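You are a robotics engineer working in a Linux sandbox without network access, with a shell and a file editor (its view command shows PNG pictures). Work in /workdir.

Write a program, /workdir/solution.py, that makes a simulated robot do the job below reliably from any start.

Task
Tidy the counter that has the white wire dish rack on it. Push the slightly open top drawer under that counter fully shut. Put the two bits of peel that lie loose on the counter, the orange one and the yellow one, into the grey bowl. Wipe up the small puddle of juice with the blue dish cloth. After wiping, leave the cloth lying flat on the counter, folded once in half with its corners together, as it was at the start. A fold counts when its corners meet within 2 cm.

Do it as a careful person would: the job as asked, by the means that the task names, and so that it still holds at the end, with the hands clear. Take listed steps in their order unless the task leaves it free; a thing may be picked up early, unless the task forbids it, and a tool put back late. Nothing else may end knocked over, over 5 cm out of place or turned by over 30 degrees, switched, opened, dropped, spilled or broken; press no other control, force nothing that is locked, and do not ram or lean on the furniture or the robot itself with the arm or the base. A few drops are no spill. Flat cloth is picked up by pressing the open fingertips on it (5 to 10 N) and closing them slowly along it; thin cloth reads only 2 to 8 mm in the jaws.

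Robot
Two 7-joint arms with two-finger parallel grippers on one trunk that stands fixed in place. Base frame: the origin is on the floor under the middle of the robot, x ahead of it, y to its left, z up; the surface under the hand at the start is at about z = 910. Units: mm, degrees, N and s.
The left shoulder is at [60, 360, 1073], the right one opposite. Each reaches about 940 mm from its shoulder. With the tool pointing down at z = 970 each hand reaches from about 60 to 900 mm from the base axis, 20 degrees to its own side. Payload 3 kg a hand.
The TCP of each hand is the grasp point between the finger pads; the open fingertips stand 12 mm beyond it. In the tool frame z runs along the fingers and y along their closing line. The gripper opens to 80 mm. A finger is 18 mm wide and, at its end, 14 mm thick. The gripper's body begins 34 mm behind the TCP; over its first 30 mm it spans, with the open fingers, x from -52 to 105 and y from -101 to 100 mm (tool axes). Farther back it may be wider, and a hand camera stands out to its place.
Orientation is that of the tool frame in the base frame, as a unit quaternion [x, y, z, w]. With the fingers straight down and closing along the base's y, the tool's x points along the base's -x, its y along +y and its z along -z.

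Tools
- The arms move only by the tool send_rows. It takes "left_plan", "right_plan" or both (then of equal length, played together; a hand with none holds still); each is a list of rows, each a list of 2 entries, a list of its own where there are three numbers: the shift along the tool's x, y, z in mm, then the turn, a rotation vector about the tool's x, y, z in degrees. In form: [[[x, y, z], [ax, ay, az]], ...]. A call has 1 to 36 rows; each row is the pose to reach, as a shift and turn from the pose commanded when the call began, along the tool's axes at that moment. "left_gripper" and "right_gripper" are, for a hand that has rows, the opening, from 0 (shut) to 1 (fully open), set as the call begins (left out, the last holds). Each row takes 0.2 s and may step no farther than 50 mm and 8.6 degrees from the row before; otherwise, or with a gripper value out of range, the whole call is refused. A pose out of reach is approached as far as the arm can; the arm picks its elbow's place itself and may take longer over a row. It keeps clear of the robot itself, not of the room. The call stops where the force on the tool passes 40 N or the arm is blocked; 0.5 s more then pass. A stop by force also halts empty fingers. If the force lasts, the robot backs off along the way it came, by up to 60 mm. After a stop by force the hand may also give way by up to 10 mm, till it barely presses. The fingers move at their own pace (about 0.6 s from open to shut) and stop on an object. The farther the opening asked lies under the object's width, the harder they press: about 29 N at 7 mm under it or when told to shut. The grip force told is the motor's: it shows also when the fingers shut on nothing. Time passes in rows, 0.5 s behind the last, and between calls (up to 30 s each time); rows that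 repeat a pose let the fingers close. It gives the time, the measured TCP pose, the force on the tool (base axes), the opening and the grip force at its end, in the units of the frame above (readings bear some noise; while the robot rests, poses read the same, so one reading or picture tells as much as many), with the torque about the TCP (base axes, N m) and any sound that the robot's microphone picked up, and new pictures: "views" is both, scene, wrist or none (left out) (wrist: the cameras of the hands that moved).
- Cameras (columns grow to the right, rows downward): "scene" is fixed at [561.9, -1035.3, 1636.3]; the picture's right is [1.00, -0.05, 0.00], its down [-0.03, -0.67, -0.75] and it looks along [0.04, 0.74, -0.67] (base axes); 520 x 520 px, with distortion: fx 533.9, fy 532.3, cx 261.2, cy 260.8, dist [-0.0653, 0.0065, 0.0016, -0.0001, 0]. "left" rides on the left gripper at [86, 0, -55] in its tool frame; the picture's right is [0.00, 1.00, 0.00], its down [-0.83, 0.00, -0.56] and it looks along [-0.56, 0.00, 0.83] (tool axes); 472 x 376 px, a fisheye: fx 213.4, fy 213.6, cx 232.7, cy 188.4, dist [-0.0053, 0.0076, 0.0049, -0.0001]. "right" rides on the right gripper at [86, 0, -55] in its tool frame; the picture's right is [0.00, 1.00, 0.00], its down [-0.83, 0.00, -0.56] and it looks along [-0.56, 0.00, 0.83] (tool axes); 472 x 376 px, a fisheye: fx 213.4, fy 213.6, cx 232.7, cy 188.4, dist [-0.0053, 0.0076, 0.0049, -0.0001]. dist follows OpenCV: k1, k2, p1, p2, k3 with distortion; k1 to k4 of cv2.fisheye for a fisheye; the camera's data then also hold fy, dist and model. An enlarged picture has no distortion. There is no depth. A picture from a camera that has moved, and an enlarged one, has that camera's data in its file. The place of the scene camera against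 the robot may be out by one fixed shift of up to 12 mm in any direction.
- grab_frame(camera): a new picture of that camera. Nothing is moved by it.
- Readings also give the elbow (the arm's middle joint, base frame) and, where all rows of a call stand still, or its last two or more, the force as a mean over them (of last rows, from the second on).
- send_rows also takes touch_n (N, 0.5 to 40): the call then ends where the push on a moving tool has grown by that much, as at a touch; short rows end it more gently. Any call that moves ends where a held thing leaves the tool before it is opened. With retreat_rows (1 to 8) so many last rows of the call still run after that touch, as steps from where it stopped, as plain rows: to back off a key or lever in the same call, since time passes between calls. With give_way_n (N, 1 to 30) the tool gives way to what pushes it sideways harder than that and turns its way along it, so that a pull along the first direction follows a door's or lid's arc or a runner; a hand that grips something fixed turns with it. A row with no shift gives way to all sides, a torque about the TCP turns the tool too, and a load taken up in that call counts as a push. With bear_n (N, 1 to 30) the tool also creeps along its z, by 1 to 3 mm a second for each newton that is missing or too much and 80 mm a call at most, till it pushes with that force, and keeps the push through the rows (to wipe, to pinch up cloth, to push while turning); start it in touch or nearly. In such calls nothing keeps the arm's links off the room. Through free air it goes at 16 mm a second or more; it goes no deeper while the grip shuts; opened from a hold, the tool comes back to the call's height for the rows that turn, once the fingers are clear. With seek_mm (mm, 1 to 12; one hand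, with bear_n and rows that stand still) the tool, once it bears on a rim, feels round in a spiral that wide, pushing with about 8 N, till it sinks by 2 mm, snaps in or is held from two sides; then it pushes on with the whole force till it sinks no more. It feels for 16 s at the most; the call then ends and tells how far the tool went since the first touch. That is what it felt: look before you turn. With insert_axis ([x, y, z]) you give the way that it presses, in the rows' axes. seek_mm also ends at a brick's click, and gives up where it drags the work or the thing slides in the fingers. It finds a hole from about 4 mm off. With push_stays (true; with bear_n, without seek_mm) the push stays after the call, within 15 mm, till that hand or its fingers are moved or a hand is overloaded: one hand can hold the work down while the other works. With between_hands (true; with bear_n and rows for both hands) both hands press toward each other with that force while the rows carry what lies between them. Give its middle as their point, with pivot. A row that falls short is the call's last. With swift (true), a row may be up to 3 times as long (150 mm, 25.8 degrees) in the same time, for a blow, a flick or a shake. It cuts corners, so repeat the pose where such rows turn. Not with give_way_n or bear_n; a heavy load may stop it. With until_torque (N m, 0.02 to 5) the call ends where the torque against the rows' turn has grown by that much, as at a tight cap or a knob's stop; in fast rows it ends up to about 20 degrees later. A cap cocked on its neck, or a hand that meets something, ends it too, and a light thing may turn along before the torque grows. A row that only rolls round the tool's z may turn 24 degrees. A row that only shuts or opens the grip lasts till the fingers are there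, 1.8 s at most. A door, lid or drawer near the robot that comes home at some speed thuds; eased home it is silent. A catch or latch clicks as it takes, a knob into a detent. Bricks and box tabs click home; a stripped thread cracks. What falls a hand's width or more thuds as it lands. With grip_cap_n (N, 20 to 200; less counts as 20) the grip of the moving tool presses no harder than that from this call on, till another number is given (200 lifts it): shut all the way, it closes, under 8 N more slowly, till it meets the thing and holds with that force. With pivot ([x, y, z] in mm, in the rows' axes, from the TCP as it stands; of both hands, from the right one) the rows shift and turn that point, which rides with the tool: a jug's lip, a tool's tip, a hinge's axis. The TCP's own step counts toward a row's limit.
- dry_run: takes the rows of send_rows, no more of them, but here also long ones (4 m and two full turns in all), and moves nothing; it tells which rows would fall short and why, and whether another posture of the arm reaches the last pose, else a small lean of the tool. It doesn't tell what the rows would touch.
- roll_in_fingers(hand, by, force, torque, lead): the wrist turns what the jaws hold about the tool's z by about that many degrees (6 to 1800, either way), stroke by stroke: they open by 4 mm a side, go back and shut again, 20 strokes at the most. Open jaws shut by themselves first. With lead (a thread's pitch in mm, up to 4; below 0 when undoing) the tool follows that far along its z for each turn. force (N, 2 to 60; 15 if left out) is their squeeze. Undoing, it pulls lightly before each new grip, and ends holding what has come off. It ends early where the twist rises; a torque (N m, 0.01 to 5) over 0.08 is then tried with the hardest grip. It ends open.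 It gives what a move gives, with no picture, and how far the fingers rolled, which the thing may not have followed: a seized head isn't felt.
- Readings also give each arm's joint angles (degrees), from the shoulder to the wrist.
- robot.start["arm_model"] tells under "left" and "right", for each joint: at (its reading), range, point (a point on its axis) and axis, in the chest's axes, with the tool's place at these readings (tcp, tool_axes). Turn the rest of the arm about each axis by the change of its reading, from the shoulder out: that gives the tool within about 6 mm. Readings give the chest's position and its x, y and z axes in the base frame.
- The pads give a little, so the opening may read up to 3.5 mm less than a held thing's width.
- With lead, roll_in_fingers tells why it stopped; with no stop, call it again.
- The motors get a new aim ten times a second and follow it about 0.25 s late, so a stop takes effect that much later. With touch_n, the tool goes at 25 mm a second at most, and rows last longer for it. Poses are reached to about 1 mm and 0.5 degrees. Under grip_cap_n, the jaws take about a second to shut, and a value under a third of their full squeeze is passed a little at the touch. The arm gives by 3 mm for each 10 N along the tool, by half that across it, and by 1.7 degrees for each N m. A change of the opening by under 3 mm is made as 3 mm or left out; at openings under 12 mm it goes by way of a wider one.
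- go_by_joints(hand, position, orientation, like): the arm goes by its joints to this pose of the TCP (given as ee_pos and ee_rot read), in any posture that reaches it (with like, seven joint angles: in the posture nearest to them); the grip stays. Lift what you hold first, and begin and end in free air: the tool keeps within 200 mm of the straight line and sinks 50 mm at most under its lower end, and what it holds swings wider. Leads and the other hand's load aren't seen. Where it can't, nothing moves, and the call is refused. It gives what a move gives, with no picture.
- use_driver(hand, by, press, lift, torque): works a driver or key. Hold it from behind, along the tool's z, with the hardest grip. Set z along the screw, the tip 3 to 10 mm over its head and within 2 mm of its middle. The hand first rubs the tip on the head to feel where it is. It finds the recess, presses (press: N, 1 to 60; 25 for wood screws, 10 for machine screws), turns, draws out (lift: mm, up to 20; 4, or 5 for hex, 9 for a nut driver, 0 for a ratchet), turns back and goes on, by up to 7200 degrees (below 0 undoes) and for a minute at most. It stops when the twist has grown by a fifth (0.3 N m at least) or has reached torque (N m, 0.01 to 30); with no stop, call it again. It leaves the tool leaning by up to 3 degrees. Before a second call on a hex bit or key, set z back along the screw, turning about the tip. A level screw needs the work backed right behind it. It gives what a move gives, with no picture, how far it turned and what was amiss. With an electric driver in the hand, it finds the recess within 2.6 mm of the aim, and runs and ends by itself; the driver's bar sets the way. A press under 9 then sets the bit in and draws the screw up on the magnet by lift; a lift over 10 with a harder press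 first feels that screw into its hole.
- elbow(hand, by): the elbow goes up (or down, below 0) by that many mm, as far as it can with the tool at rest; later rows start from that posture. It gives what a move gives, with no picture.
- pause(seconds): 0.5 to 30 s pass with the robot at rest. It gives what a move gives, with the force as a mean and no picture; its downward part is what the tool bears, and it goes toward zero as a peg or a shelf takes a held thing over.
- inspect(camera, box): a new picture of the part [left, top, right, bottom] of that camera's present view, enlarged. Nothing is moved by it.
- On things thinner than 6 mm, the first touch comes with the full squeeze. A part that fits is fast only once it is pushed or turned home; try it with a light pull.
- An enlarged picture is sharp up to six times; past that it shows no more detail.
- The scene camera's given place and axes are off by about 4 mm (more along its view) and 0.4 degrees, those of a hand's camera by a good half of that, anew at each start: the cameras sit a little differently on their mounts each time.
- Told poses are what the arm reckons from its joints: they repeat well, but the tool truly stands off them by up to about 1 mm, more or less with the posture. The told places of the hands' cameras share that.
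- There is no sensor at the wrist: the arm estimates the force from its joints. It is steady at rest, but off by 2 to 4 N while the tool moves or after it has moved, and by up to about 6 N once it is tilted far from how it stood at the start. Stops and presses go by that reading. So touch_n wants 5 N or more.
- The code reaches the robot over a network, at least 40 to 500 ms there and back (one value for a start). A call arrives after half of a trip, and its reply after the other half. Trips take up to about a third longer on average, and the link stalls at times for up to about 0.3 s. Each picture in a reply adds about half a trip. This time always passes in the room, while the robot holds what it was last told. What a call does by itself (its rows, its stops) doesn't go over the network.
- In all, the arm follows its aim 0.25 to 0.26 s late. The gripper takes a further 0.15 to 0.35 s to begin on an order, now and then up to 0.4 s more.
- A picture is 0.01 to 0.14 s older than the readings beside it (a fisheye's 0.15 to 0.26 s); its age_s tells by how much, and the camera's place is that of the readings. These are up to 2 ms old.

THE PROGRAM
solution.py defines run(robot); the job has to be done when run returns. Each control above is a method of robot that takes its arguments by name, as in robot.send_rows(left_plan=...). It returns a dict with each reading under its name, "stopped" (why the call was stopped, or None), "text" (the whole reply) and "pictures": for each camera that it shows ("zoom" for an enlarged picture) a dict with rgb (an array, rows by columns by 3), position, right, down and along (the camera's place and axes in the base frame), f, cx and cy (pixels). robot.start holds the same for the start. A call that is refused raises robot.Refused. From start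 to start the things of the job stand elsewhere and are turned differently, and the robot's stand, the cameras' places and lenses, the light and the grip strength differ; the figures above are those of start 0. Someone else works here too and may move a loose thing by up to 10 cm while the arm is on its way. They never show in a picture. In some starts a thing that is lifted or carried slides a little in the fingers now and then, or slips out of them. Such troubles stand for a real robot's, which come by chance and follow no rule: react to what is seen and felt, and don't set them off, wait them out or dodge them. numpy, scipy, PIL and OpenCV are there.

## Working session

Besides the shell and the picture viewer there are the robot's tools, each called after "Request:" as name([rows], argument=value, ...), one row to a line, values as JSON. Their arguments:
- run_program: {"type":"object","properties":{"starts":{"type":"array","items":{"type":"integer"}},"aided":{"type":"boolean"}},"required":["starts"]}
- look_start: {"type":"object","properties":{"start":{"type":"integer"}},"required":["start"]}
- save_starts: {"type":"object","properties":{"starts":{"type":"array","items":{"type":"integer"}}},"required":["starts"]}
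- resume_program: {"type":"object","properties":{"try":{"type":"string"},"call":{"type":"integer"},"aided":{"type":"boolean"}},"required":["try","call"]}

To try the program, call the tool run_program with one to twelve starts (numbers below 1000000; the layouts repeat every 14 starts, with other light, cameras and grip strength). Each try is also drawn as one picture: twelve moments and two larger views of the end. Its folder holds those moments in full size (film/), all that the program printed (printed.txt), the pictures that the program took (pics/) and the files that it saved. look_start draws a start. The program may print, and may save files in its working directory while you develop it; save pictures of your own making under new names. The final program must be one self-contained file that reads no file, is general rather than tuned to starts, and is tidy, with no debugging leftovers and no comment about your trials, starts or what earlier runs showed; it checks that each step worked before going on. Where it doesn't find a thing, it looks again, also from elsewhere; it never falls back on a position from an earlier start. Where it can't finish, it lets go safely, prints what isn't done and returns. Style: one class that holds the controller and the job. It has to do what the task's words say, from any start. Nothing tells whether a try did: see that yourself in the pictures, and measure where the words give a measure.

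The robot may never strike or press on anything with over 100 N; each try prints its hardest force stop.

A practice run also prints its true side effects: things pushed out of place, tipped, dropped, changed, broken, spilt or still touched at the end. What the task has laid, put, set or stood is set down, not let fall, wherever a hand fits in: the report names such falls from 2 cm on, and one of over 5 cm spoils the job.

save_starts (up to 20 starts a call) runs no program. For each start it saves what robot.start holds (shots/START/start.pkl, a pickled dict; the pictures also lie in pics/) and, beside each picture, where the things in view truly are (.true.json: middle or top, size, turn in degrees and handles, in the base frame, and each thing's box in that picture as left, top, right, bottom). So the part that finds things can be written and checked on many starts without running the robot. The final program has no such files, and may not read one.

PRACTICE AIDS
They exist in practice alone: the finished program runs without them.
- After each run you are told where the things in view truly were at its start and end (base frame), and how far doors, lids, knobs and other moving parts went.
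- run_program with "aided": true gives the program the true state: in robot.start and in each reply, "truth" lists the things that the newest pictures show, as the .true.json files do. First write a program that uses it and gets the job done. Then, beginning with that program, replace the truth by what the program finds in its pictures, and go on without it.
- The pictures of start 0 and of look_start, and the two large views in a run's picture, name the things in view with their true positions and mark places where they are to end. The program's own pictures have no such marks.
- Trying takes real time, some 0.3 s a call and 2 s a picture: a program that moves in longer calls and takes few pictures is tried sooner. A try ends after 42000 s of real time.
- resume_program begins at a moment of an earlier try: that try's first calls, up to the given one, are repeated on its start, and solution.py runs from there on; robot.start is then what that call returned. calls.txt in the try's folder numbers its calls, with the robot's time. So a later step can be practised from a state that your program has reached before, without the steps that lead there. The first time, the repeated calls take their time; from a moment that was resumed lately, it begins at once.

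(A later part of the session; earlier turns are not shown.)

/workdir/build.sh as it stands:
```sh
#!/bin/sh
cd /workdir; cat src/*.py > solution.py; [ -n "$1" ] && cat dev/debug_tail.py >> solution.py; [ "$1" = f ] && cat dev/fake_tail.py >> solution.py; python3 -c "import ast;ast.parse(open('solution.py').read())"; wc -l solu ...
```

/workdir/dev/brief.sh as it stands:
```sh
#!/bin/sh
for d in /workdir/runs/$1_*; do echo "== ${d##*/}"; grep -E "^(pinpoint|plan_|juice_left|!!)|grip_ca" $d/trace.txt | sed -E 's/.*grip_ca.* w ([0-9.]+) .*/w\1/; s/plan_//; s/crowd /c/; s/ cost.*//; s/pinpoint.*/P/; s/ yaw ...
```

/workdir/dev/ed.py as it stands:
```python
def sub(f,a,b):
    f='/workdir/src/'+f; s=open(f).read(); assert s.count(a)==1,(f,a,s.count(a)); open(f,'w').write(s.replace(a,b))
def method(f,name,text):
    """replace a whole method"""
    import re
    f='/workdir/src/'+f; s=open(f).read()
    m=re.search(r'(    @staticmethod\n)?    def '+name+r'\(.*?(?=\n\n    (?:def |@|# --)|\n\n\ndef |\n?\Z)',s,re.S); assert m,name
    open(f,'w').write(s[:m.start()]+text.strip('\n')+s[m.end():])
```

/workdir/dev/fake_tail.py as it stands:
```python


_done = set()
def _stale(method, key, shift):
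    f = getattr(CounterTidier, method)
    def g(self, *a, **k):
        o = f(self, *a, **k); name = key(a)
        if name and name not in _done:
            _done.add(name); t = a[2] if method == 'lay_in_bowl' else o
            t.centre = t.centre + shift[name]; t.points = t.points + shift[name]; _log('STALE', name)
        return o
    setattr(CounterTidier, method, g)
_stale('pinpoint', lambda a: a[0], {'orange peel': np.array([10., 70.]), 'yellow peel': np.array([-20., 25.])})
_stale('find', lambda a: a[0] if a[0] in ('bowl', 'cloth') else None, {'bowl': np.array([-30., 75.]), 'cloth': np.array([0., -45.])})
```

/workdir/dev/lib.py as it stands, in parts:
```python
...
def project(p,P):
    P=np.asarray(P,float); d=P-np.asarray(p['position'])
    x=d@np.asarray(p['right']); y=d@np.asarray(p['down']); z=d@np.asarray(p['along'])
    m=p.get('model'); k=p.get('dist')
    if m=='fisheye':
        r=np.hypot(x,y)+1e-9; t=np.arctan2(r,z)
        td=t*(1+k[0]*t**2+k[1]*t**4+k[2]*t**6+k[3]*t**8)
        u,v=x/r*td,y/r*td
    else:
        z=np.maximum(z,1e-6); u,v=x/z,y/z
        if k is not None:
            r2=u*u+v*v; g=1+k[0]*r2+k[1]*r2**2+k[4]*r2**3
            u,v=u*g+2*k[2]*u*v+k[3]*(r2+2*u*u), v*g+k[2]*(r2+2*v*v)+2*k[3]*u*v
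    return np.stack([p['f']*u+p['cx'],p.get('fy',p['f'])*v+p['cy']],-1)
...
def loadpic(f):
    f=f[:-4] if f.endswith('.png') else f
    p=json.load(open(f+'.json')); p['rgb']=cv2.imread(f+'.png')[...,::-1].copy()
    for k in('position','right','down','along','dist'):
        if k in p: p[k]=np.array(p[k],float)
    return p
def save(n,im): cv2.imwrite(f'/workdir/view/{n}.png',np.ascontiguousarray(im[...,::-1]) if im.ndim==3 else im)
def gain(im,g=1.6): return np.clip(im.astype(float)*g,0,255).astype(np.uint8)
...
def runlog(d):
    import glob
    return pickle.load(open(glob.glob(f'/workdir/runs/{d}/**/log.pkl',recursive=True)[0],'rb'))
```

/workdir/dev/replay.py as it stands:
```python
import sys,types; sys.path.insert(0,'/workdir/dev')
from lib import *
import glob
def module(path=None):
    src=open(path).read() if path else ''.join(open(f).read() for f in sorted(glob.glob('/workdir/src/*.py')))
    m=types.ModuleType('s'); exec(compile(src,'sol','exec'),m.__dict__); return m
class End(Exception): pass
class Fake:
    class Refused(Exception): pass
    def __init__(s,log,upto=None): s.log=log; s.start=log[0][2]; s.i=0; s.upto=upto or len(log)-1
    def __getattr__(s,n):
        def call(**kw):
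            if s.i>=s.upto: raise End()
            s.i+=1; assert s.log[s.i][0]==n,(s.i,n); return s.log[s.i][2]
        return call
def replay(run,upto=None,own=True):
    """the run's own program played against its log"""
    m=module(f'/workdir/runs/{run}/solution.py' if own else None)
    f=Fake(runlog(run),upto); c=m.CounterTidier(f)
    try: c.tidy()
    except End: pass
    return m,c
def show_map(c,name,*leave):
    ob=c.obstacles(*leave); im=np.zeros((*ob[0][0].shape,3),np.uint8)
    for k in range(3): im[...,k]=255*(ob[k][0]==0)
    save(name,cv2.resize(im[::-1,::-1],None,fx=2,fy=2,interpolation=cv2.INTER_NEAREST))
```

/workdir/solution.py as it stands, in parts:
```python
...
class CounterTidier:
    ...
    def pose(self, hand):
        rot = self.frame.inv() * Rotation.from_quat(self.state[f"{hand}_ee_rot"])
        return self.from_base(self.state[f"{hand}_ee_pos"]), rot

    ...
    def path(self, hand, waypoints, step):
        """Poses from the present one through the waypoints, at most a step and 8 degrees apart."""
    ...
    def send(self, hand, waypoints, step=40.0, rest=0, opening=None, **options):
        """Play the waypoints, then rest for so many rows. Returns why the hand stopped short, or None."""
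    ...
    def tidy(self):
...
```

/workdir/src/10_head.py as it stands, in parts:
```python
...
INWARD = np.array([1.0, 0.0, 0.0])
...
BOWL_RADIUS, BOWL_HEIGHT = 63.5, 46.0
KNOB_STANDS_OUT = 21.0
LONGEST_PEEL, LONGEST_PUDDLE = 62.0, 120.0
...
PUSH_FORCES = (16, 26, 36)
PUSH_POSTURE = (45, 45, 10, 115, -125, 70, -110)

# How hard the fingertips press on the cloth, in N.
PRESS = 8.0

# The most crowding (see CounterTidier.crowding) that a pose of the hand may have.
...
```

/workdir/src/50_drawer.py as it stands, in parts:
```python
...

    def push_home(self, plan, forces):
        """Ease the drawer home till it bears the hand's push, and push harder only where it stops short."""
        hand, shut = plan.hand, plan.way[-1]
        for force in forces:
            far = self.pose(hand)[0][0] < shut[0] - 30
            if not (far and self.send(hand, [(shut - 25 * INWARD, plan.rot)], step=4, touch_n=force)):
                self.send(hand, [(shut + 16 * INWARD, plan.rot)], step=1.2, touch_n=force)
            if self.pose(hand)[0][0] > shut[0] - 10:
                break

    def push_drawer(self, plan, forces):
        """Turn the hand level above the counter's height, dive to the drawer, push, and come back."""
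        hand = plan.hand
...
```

```bash
cd /workdir && cut -c1-230 runs/016_start5004/calls.txt | head -20; grep -n -i 'stop' runs/016_start5004/calls.txt | cut -c1-260; echo; sed -n '22,52p' runs/016_start5009/calls.txt | cut -c1-170; ls runs/016_start5004 runs/016_start5004/film; ls runs/016_start5004/pics | head -50 | tr '\n' ' '
```

```text
1 2.1 s send_rows
2 4.4 s send_rows
3 6.9 s send_rows
4 10.8 s send_rows
5 13.3 s send_rows
6 18.9 s go_by_joints
7 21.9 s send_rows
8 27.4 s send_rows
9 32.2 s send_rows
10 35.4 s send_rows
11 39.6 s send_rows
12 43.2 s send_rows
13 48.9 s go_by_joints
14 50.5 s send_rows
15 52.8 s send_rows
16 57.3 s send_rows
17 60.9 s send_rows
18 65.0 s send_rows
19 71.0 s send_rows
20 75.6 s send_rows

22 89.4 s send_rows
23 91.4 s send_rows
24 92.9 s send_rows
25 95.5 s send_rows
26 97.3 s send_rows
27 101.2 s send_rows
28 105.5 s send_rows
29 111.4 s send_rows
30 117.1 s send_rows
31 121.4 s send_rows
32 123.8 s send_rows
33 128.8 s send_rows
34 132.0 s send_rows
35 134.4 s send_rows
36 138.5 s send_rows
37 144.6 s send_rows
38 151.0 s send_rows
39 155.2 s send_rows
40 157.6 s send_rows
41 164.2 s send_rows
42 168.0 s send_rows
43 170.1 s send_rows
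44 171.7 s send_rows
45 175.0 s send_rows
46 178.8 s send_rows
47 182.9 s send_rows
48 185.5 s send_rows
49 188.0 s send_rows
50 192.0 s send_rows
51 193.6 s send_rows
52 199.3 s send_rows
runs/016_start5004:
calls.txt
film
film.png
pics
printed.txt
solution.py

runs/016_start5004/film:
00_0s.png
01_13s.png
02_35s.png
03_49s.png
04_65s.png
05_87s.png
06_99s.png
07_119s.png
08_135s.png
09_157s.png
10_187s.png
11_204s.png
000_left.json 000_left.png 000_right.json 000_right.png 000_scene.json 000_scene.png 002_left.json 002_left.png 003_left.json 003_left.png 021_right.json 021_right.png 022_right.json 022_right.png 023_right.json 023_right.png 025_right.json 025_right.png 026_right.json 026_right.png 028_right.json 028_right.png 030_right.json 030_right.png 034_right.json 034_right.png 040_right.json 040_right.png 042_right.json 042_right.png 043_right.json 043_right.png 044_right.json 044_right.png 046_right.json 046_right.png 048_right.json 048_right.png 052_right.json 052_right.png 057_right.json 057_right.png 059_right.json 059_right.png 060_right.json 060_right.png 061_right.json 061_right.png 071_right.json 071_right.png 
```

View /workdir/runs/016_start5004/film.png

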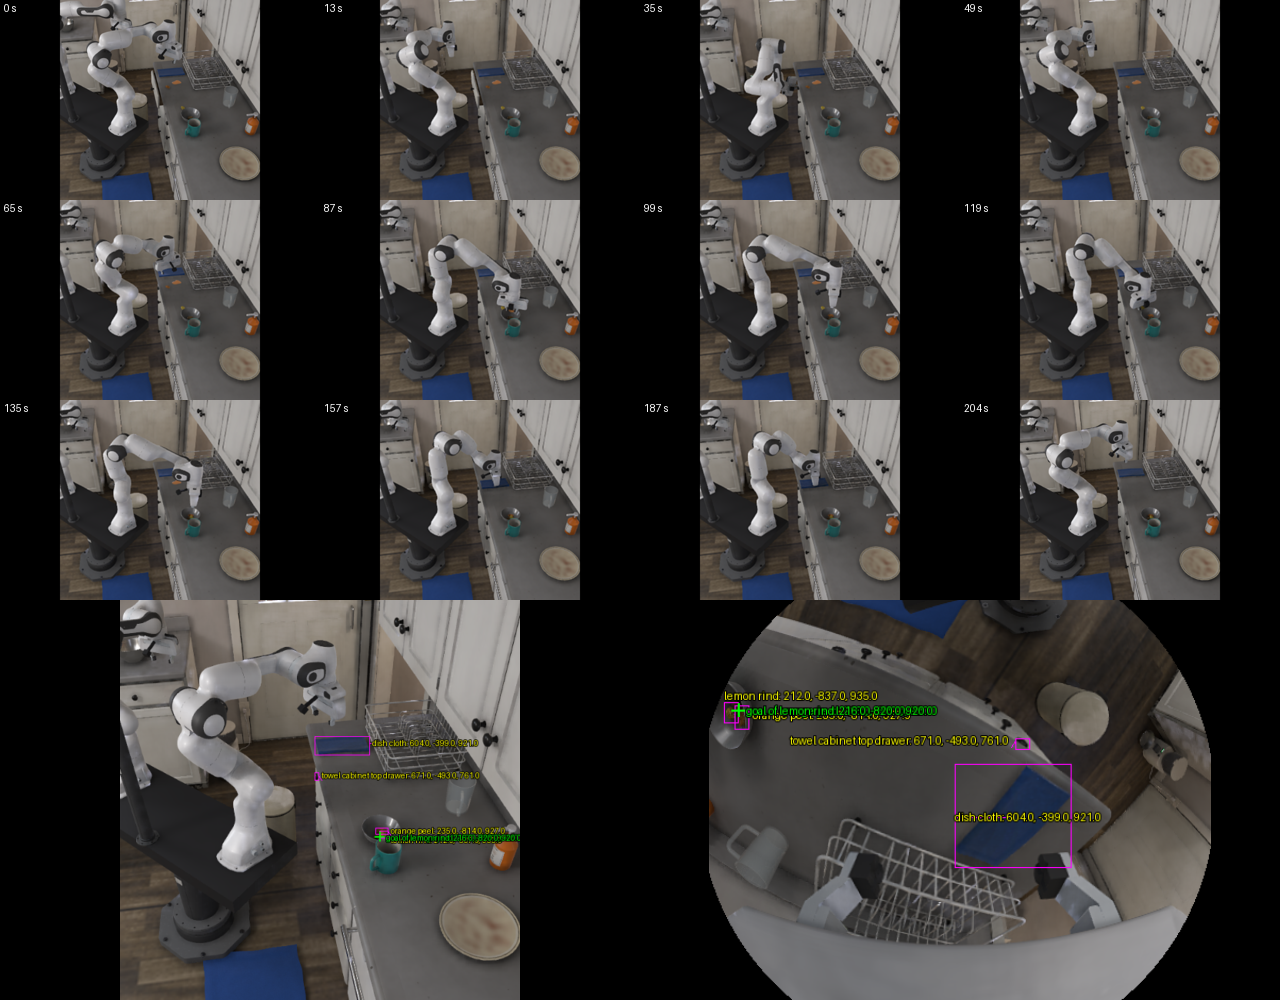

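```bash
cd /workdir && ./build.sh d
```

```text
1121 solution.py
```

Request:
run_program(starts=[5004,5009])

```text
start 5004: the program ran to its end; ended at 203 s after 60 calls; force stops 0; side effects: none; picture: runs/017_start5004/film.png
truly, at the start (base frame, mm): towel cabinet top drawer middle [629.0, -451.0, 761.0], slid to 60.0 (shut 0.0, open 400.0); orange peel middle [419.0, -494.0, 922.0], turned -93.0 degrees; scrap bowl top [216.0, -820.0, 920.0], turned 132.0 degrees; lemon rind middle [276.0, -725.0, 922.0], turned 79.0 degrees; dish cloth middle [609.0, -395.0, 921.0], its own corners [[569.0, -278.0, 918.0], [567.0, -281.0, 925.0], [721.0, -438.0, 924.0], [724.0, -435.0, 918.0]], 52% lying open; sink counter top [516.0, -750.0, 915.0], turned -135.0 degrees; scrap bowl middle [216.0, -820.0, 938.0], turned 132.0 degrees; potato peel middle [216.0, -820.0, 927.0], turned 132.0 degrees
truly, at the end (base frame, mm): towel cabinet top drawer middle [671.0, -493.0, 761.0], slid to 0.0 (shut 0.0, open 400.0); orange peel middle [247.0, -819.0, 930.0], turned 66.0 degrees; scrap bowl top [216.0, -820.0, 920.0], turned 132.0 degrees; lemon rind middle [200.0, -832.0, 931.0], turned 95.0 degrees; dish cloth middle [605.0, -399.0, 921.0], its own corners [[567.0, -280.0, 918.0], [565.0, -284.0, 925.0], [714.0, -445.0, 924.0], [717.0, -441.0, 918.0]], 52% lying open; sink counter top [516.0, -750.0, 915.0], turned -135.0 degrees
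truly, parts that move: towel cabinet top drawer slides from 0 (shut) to 400 (open) mm: 60 at the start, -0 to 60 on the way, 0 at the end; towel cabinet second drawer slides from 0 (shut) to 400 (open) mm: 0 at the start, 0 to 0 on the way, 0 at the end; towel cabinet third drawer slides from 0 (shut) to 400 (open) mm: 0 at the start, 0 to 0 on the way, 0 at the end; cutlery cabinet top drawer slides from 0 (shut) to 400 (open) mm: 0 at the start, 0 to 0 on the way, 0 at the end; hand soap pump slides from 0 (shut) to 16 (open) mm: -0 at the start, -0 to -0 on the way, -0 at the end; dishwasher power button slides from 0 (shut) to 2 (open) mm: -0 at the start, -0 to -0 on the way, -0 at the end; cutlery cabinet second drawer slides from 0 (shut) to 400 (open) mm: 0 at the start, 0 to 0 on the way, 0 at the end; dishwasher program dial turns from 0 (shut) to 240 (open) degrees: 0 at the start, 0 to 0 on the way, 0 at the end
9 stopped in row 18 (right hand): the force on the tool changed by as mu heard: thud
The counter is tidy.

start 5009: the program ran to its end; ended at 211 s after 59 calls; force stops 0; side effects: none; picture: runs/017_start5009/film.png
truly, at the start (base frame, mm): towel cabinet top drawer middle [763.0, 176.0, 761.0], slid to 60.0 (shut 0.0, open 400.0); orange peel middle [827.0, -140.0, 922.0], turned -67.0 degrees; scrap bowl top [731.0, -341.0, 920.0], turned -87.0 degrees; lemon rind middle [641.0, 64.0, 922.0], turned -168.0 degrees; dish cloth middle [710.0, 201.0, 921.0], its own corners [[599.0, 256.0, 918.0], [599.0, 252.0, 925.0], [819.0, 250.0, 924.0], [819.0, 254.0, 918.0]], 52% lying open; sink counter top [895.0, -115.0, 915.0], turned -90.0 degrees; scrap bowl middle [731.0, -341.0, 938.0], turned -87.0 degrees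; potato peel middle [731.0, -341.0, 927.0], turned -87.0 degrees
truly, at the end (base frame, mm): towel cabinet top drawer middle [823.0, 176.0, 761.0], slid to -0.0 (shut 0.0, open 400.0); orange peel middle [752.0, -323.0, 927.0], turned -47.0 degrees; scrap bowl top [731.0, -341.0, 920.0], turned -87.0 degrees; lemon rind middle [746.0, -358.0, 931.0], turned 64.0 degrees; dish cloth middle [709.0, 194.0, 921.0], its own corners [[599.0, 252.0, 918.0], [600.0, 248.0, 925.0], [819.0, 239.0, 924.0], [819.0, 244.0, 918.0]], 52% lying open; sink counter top [895.0, -115.0, 915.0], turned -90.0 degrees; mug middle [704.0, -520.0, 963.0], turned -150.0 degrees; scrap bowl middle [731.0, -341.0, 938.0], turned -87.0 degrees; potato peel middle [728.0, -342.0, 927.0], turned -88.0 degrees
truly, parts that move: towel cabinet top drawer slides from 0 (shut) to 400 (open) mm: 60 at the start, -0 to 60 on the way, -0 at the end; towel cabinet second drawer slides from 0 (shut) to 400 (open) mm: 0 at the start, 0 to 0 on the way, 0 at the end; towel cabinet third drawer slides from 0 (shut) to 400 (open) mm: 0 at the start, 0 to 0 on the way, 0 at the end; cutlery cabinet top drawer slides from 0 (shut) to 400 (open) mm: 0 at the start, 0 to 0 on the way, 0 at the end; cutlery cabinet second drawer slides from 0 (shut) to 400 (open) mm: 0 at the start, 0 to 0 on the way, 0 at the end; dishwasher power button slides from 0 (shut) to 2 (open) mm: -0 at the start, -0 to -0 on the way, -0 at the end; dishwasher program dial turns from 0 (shut) to 240 (open) degrees: 0 at the start, 0 to 0 on the way, 0 at the end
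9 stopped in row 30 (right hand): the force on the tool changed by as mu heard: thud
The counter is tidy.
```

```bash
cd /workdir && ./build.sh >/dev/null; sed -n '3,22p' runs/017_start5004/trace.txt | cut -c1-210; dev/brief.sh 017
cat > /tmp/push.py <<'EOF'
import os,sys,io,contextlib,warnings; sys.path.insert(0,'/workdir/dev'); warnings.simplefilter('ignore')
from replay import *
from multiprocessing import Pool
def job(run):
    m=module(f'/workdir/runs/{run}/solution.py'); out=[]; C=m.CounterTidier
    ph,snd,fo=C.push_home,C.send,C.find_open_drawer
    def g(self,plan,forces):
        def s(hand,w,**k):
            r=snd(self,hand,w,**k); out.append(f"{k.get('touch_n')}N:{self.pose(hand)[0][0]-plan.way[-1][0]:+.1f}{'*' if r else ''}"); return r
        self.send=s; out.append(f'shut_u {plan.way[-1][0]:.1f}'); ph(self,plan,forces); raise End()
    def h(self):
        k,t=fo(self); out.append(f'knob {k.round()} travel {t:.1f}'); return k,t
    C.push_home,C.find_open_drawer=g,h
    with contextlib.redirect_stdout(io.StringIO()):
        try: C(Fake(runlog(run))).tidy()
        except (End,AssertionError): pass
    return run+' '+' '.join(out)
with Pool(2) as p:
    for o in p.imap(job,sys.argv[1:]): print(o,flush=True)
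EOF
python3 /tmp/push.py $(cd runs; ls -d 010_* 011_* 013_* 014_* 017_*)
```

```text
  [1] 1.9 {'right_p': 2, 'right_g': 1.0} [398.0, -450.4, 1169.7] F [-2, 0, 0] w 80.0 0.0 q [-24, -38, 7, 140, 4, 79, -4] 
  [2] 4.2 {'left_pl': 7, 'views': 'wrist'} [484.7, -57.6, 1069.7] F [0, 1, 0] w 80.0 0.1 q [39, 8, 6, 108, -1, 64, 0] 
  [3] 6.8 {'left_pl': 7, 'views': 'wrist'} [343.3, -201.0, 1069.8] F [1, -1, 0] w 80.0 0.0 q [50, 14, 14, 100, -4, 65, 21] 
locate_knobs [[518.0, -344.0, 412.0], [204.0, -666.0, 407.0], [520.0, -344.0, 604.0], [204.0, -666.0, 601.0], [475.0, -298.0, 771.0], [204.0, -667.0, 766.0], [655.0, -231.0, 807.0]]
find_open_drawer (array([ -28.18550744,  123.08430679, -138.54730395]), np.float64(64.35449394862404))
  [4] 10.8 {'left_pl': 14, 'left_gr': 1.0} [401.7, 449.6, 1172.1] F [1, 0, -1] w 80.0 0.0 q [15, -42, -22, 139, -15, 81, 15] 
  [5] 13.2 {'right_p': 8, 'right_g': 0.0} [401.5, -141.8, 1099.8] F [1, 2, -1] w 0.0 26.9 q [-19, -38, 44, 140, 27, 72, 55] 
  [6] 18.8 {} [402.6, -141.0, 1100.1] F [0, 1, 0] w 0.0 27.7 q [37, -16, 23, 146, -65, 87, -139] 
  [7] 21.9 {'right_p': 11} [481.5, -219.4, 742.9] F [0, 2, 0] w 0.0 27.2 q [31, 42, 10, 133, -96, 81, -96] 
  [8] 27.7 {'right_p': 25, 'touch_n': 16} [549.0, -287.6, 743.7] F [0, 4, 0] w 0.0 27.0 q [25, 42, 3, 131, -106, 75, -98] 
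  [9] 32.1 {'right_p': 35, 'touch_n': 16} [557.0, -295.5, 742.8] F [-1, 4, 1] w 0.0 27.4 q [24, 42, 2, 130, -108, 74, -98] stopped in row 18 (right hand): the force on the tool changed by as mu heard: thud
  [10] 35.5 {'right_p': 25, 'touch_n': 26} [557.0, -295.5, 743.0] F [-2, 2, 2] w 0.0 26.8 q [24, 42, 2, 130, -107, 74, -98] stopped in row 12 (right hand): the force on the tool changed by as mu
  [11] 39.5 {'right_p': 25, 'touch_n': 36} [556.7, -295.8, 742.6] F [-3, 3, -1] w 0.0 27.2 q [25, 42, 2, 130, -107, 74, -98] stopped in row 16 (right hand): the force on the tool changed by as mu
  [12] 43.2 {'right_p': 14} [403.0, -141.2, 1100.9] F [0, 1, 0] w 0.0 27.4 q [38, -16, 22, 146, -65, 87, -139] 
  [13] 48.8 {} [402.6, -141.7, 1100.6] F [-1, 0, 1] w 0.0 27.7 q [-19, -38, 44, 139, 26, 72, 55] 
  [14] 50.5 {'right_p': 4, 'views': 'wrist'} [472.2, -70.0, 1069.8] F [-2, 1, -1] w 0.0 27.8 q [-32, -17, 63, 127, 17, 62, 67] 
  [15] 52.8 {'right_p': 6, 'views': 'wrist'} [332.8, -212.6, 1069.9] F [0, 1, 0] w 0.0 27.1 q [-11, -54, 35, 157, 29, 74, 47] 
locate_knobs [[515.0, -340.0, 397.0], [196.0, -666.0, 388.0], [515.0, -338.0, 597.0], [198.0, -666.0, 587.0], [199.0, -666.0, 756.0], [515.0, -337.0, 766.0]]
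  [16] 57.4 {'right_p': 17, 'views': 'wrist', 'right_g': 1.0} [216.9, -819.6, 1071.8] F [-1, 0, 0] w 80.0 0.0 q [-45, -12, -25, 130, -6, 60, -9] 
survey {'bowl': ([217, -822], 1.0), 'yellow': ([275, -726], 876.69)}
== 017_start5004
P;grasp 40/0;w41.2;release -116/0;P;grasp -71/0;w24.0;release -76/0;wipe -2/0;0.021;wipe -3/0;-0.005;
== 017_start5009
P;grasp 24/15 c0.14;w40.7;release 32/0;P;grasp 92/0;w41.4;release -58/0;wipe -1/0;0.021;wipe -2/0;0.002;
010_start101 knob [ -38.   26. -132.] travel 58.0 shut_u 26.1 16N:-26.7 16N:-3.4* NoneN:-216.7
010_start102 knob [ -43.   79. -132.] travel 57.6 shut_u 21.1 16N:-26.5 16N:-0.1* NoneN:-210.8
010_start103 knob [ -33.   71. -135.] travel 60.9 shut_u 34.1 16N:-26.2 16N:-5.2* NoneN:-224.7
010_start107 knob [ -34.   75. -133.] travel 60.2 shut_u 32.6 16N:-27.0 16N:-3.5* NoneN:-222.7
010_start108 knob [ -40.   74. -131.] travel 61.4 shut_u 27.1 16N:-26.6 16N:+0.6* NoneN:-214.2
010_start109 knob [ -37.  176. -132.] travel 63.4 shut_u 32.0 16N:-26.5 16N:-6.7* NoneN:-222.1
010_start111 knob [ -37.   23. -131.] travel 60.6 shut_u 29.5 16N:-26.4 16N:-6.1* NoneN:-218.7
010_start112 knob [ -35.  124. -136.] travel 59.3 shut_u 30.0 16N:-26.4 16N:-4.6* NoneN:-220.4
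010_start113 knob [ -38.   70. -136.] travel 56.8 shut_u 24.4 16N:-26.1 16N:-2.0* NoneN:-215.4
010_start118 knob [ -26.  122. -142.] travel 62.2 shut_u 42.3 16N:-26.2 16N:-8.9* NoneN:-231.5
011_start103 knob [ -33.   71. -134.] travel 60.1 shut_u 33.1 16N:-26.1 16N:-4.4* NoneN:-222.0
011_start116 knob [ -39.   79. -135.] travel 59.2 shut_u 25.9 16N:-26.0 16N:+1.7* NoneN:-214.5
011_start119 knob [ -34.   28. -131.] travel 60.5 shut_u 32.2 16N:-27.3 16N:-1.6* NoneN:-221.5
011_start120 knob [ -40.   76. -143.] travel 62.8 shut_u 28.6 16N:-26.4 16N:-2.7* NoneN:-218.0
013_start140 knob [ -42.  123. -123.] travel 59.7 shut_u 24.2 16N:-26.3 16N:+2.4* NoneN:-212.8
013_start141 knob [ -45.   79. -139.] travel 63.9 shut_u 25.2 16N:-26.5 16N:-7.2* NoneN:-214.0
013_start142 knob [ -32.   23. -132.] travel 58.7 shut_u 32.3 16N:-26.0 16N:-2.3* NoneN:-222.6
013_start143 knob [ -37.   29. -132.] travel 61.7 shut_u 30.9 16N:-26.5 16N:-2.9* NoneN:-220.6
013_start145 knob [ -36.   79. -134.] travel 59.9 shut_u 30.1 16N:-26.6 16N:-3.8* NoneN:-220.0
013_start146 knob [ -39.  123. -142.] travel 60.9 shut_u 28.4 16N:-27.0 16N:-5.5* NoneN:-218.5
013_start148 knob [ -39.   73. -138.] travel 58.5 shut_u 25.2 16N:-26.4 16N:-2.6* NoneN:-213.7
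013_start149 knob [ -45.   75. -142.] travel 59.5 shut_u 20.1 16N:-27.0 16N:-2.8* NoneN:-208.4
013_start150 knob [ -45.   72. -137.] travel 58.2 shut_u 18.9 16N:-27.1 16N:+0.6* NoneN:-206.9
013_start151 knob [ -33.  179. -135.] travel 61.7 shut_u 35.0 16N:-25.6 16N:-7.6* NoneN:-223.1
014_start149 knob [ -46.   72. -135.] travel 59.5 shut_u 19.6 16N:-26.9 16N:-2.5* NoneN:-208.2
014_start172 knob [ -44.   76. -132.] travel 59.3 shut_u 21.2 16N:-25.9 16N:-1.2* NoneN:-208.2
014_start175 knob [ -36.   25. -129.] travel 60.7 shut_u 30.6 16N:-26.5 16N:-3.5* NoneN:-220.7
014_start180 knob [ -43.   72. -129.] travel 59.3 shut_u 22.7 16N:-26.7 16N:-0.8* NoneN:-210.3
014_start181 knob [ -36.   22. -133.] travel 58.8 shut_u 28.9 16N:-26.8 16N:+2.2* NoneN:-219.3
014_start191 knob [ -36.   76. -134.] travel 61.7 shut_u 31.5 16N:-26.6 16N:-6.8* NoneN:-220.8
014_start204 knob [ -48.   75. -131.] travel 58.4 shut_u 16.7 16N:-26.8 16N:+2.0* NoneN:-206.9
014_start220 knob [ -33.   79. -139.] travel 62.0 shut_u 35.2 16N:-25.0 16N:-9.2* NoneN:-224.3
017_start5004 knob [ -28.  123. -139.] travel 64.4 shut_u 42.2 16N:-25.1 16N:-13.9* 26N:-13.9* 36N:-13.9* NoneN:-231.9
017_start5009 knob [ -43.  176. -132.] travel 57.2 shut_u 20.1 16N:-26.5 16N:+2.6* NoneN:-209.4
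```

```bash
cd /workdir && cat > /tmp/p9.py <<'EOF'
import sys,glob,os; sys.path.insert(0,'/workdir/dev')
from lib import *
fs=sorted(f for f in glob.glob('/workdir/runs/016_start5009/pics/*.png') if 'scene' not in f)
ims=[]
for f in fs[11:26]:
    p=loadpic(f); im=cv2.resize(gain(p['rgb'],1.3),None,fx=.7,fy=.7,interpolation=cv2.INTER_AREA)
    cv2.putText(im,os.path.basename(f)[:5]+' '+str(p['position'].round().astype(int)),(2,12),0,.42,(255,255,0)); ims.append(im)
while len(ims)%5: ims.append(ims[0]*0)
save('o',np.vstack([np.hstack(ims[i:i+5]) for i in range(0,len(ims),5)]))
EOF
python3 /tmp/p9.py; sed -n '12,22p' runs/016_start5009/calls.txt | tr '\n' ';'
```

```text
12 50.4 s send_rows;13 53.1 s send_rows;14 58.0 s send_rows;15 61.0 s send_rows;16 65.1 s send_rows;17 71.2 s send_rows;18 75.7 s send_rows;19 79.3 s send_rows;20 81.7 s send_rows;21 85.7 s send_rows;22 89.4 s send_rows;
```

View /workdir/view/o.png

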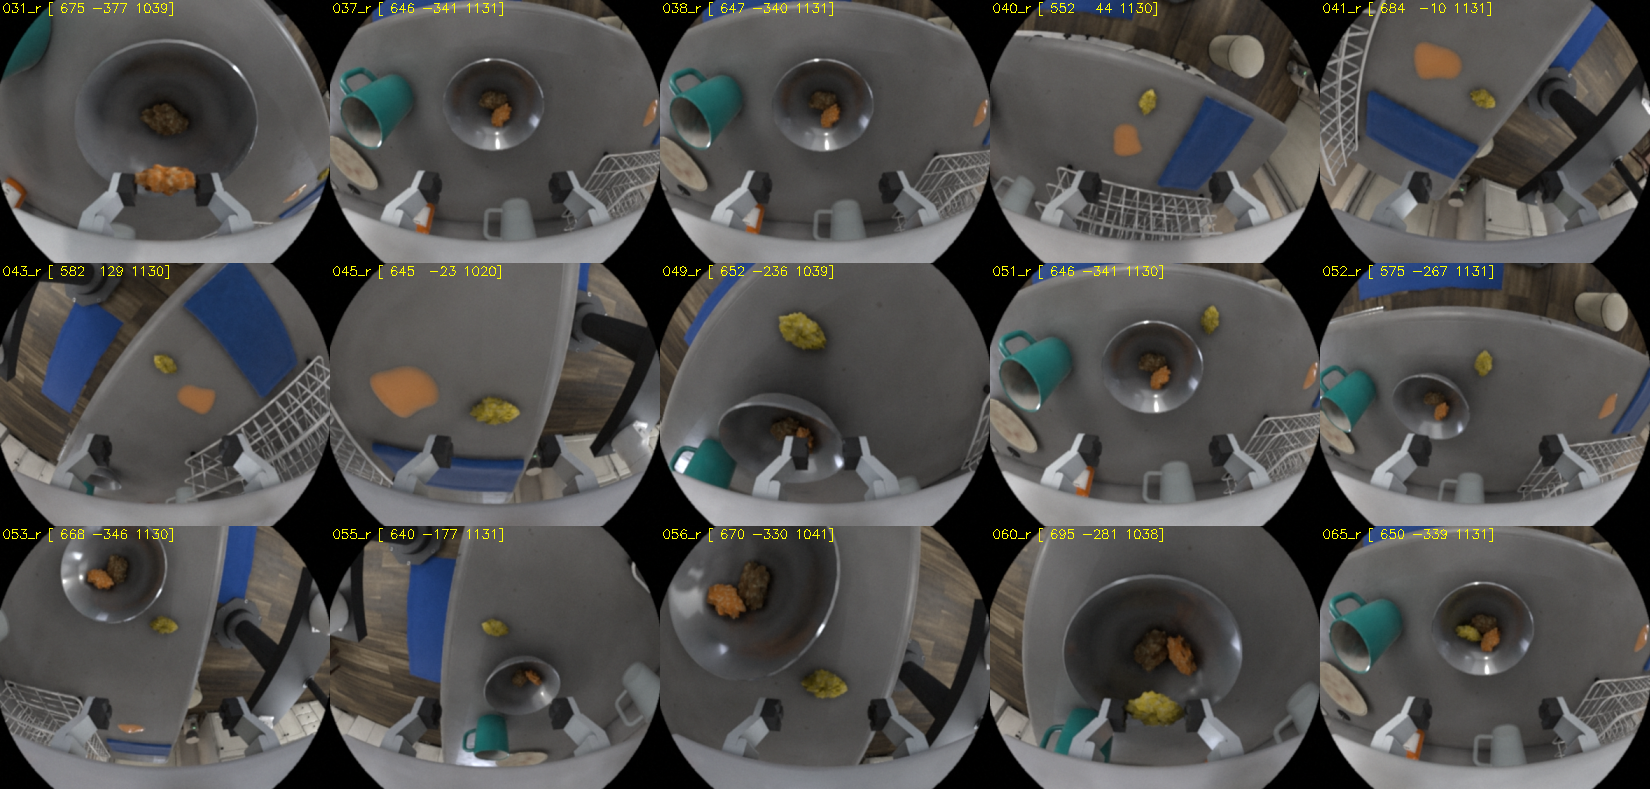

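```bash
cd /workdir && cat > /tmp/e.py <<'EOF'
import sys; sys.path.insert(0,'/workdir/dev')
from ed import *
sub('10_head.py','KNOB_STANDS_OUT = 21.0','KNOB_STANDS_OUT = 18.0')
sub('10_head.py','''PUSH_POSTURE = (45, 45, 10, 115, -125, 70, -110)
''','''PUSH_POSTURE = (45, 45, 10, 115, -125, 70, -110)

# By how much the place where the drawer is shut may differ from what the cameras tell.
SHUT_TOLERANCE = 20.0
''')
method('50_drawer.py','push_home','''
    def push_home(self, plan, forces):
        """Ease the drawer home till it bears the hand's push, and push harder only where it stops well short."""
        hand, shut = plan.hand, plan.way[-1]
        near, beyond = shut - (SHUT_TOLERANCE + 5) * INWARD, shut + SHUT_TOLERANCE * INWARD
        for force in forces:
            far = self.pose(hand)[0][0] < near[0] - 5
            if not (far and self.send(hand, [(near, plan.rot)], step=4, touch_n=force)):
                self.send(hand, [(beyond, plan.rot)], step=1.3, touch_n=force)
            if self.pose(hand)[0][0] > shut[0] - SHUT_TOLERANCE:
                break
''')
EOF
python3 /tmp/e.py; ./build.sh; awk 'length>120' solution.py | wc -l; python3 -c "import solution"; grep -c _Spy solution.py; md5sum solution.py
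```

```text
1079 solution.py
0
0
30a4c10fe6426635d624624987a153cb  solution.py
```

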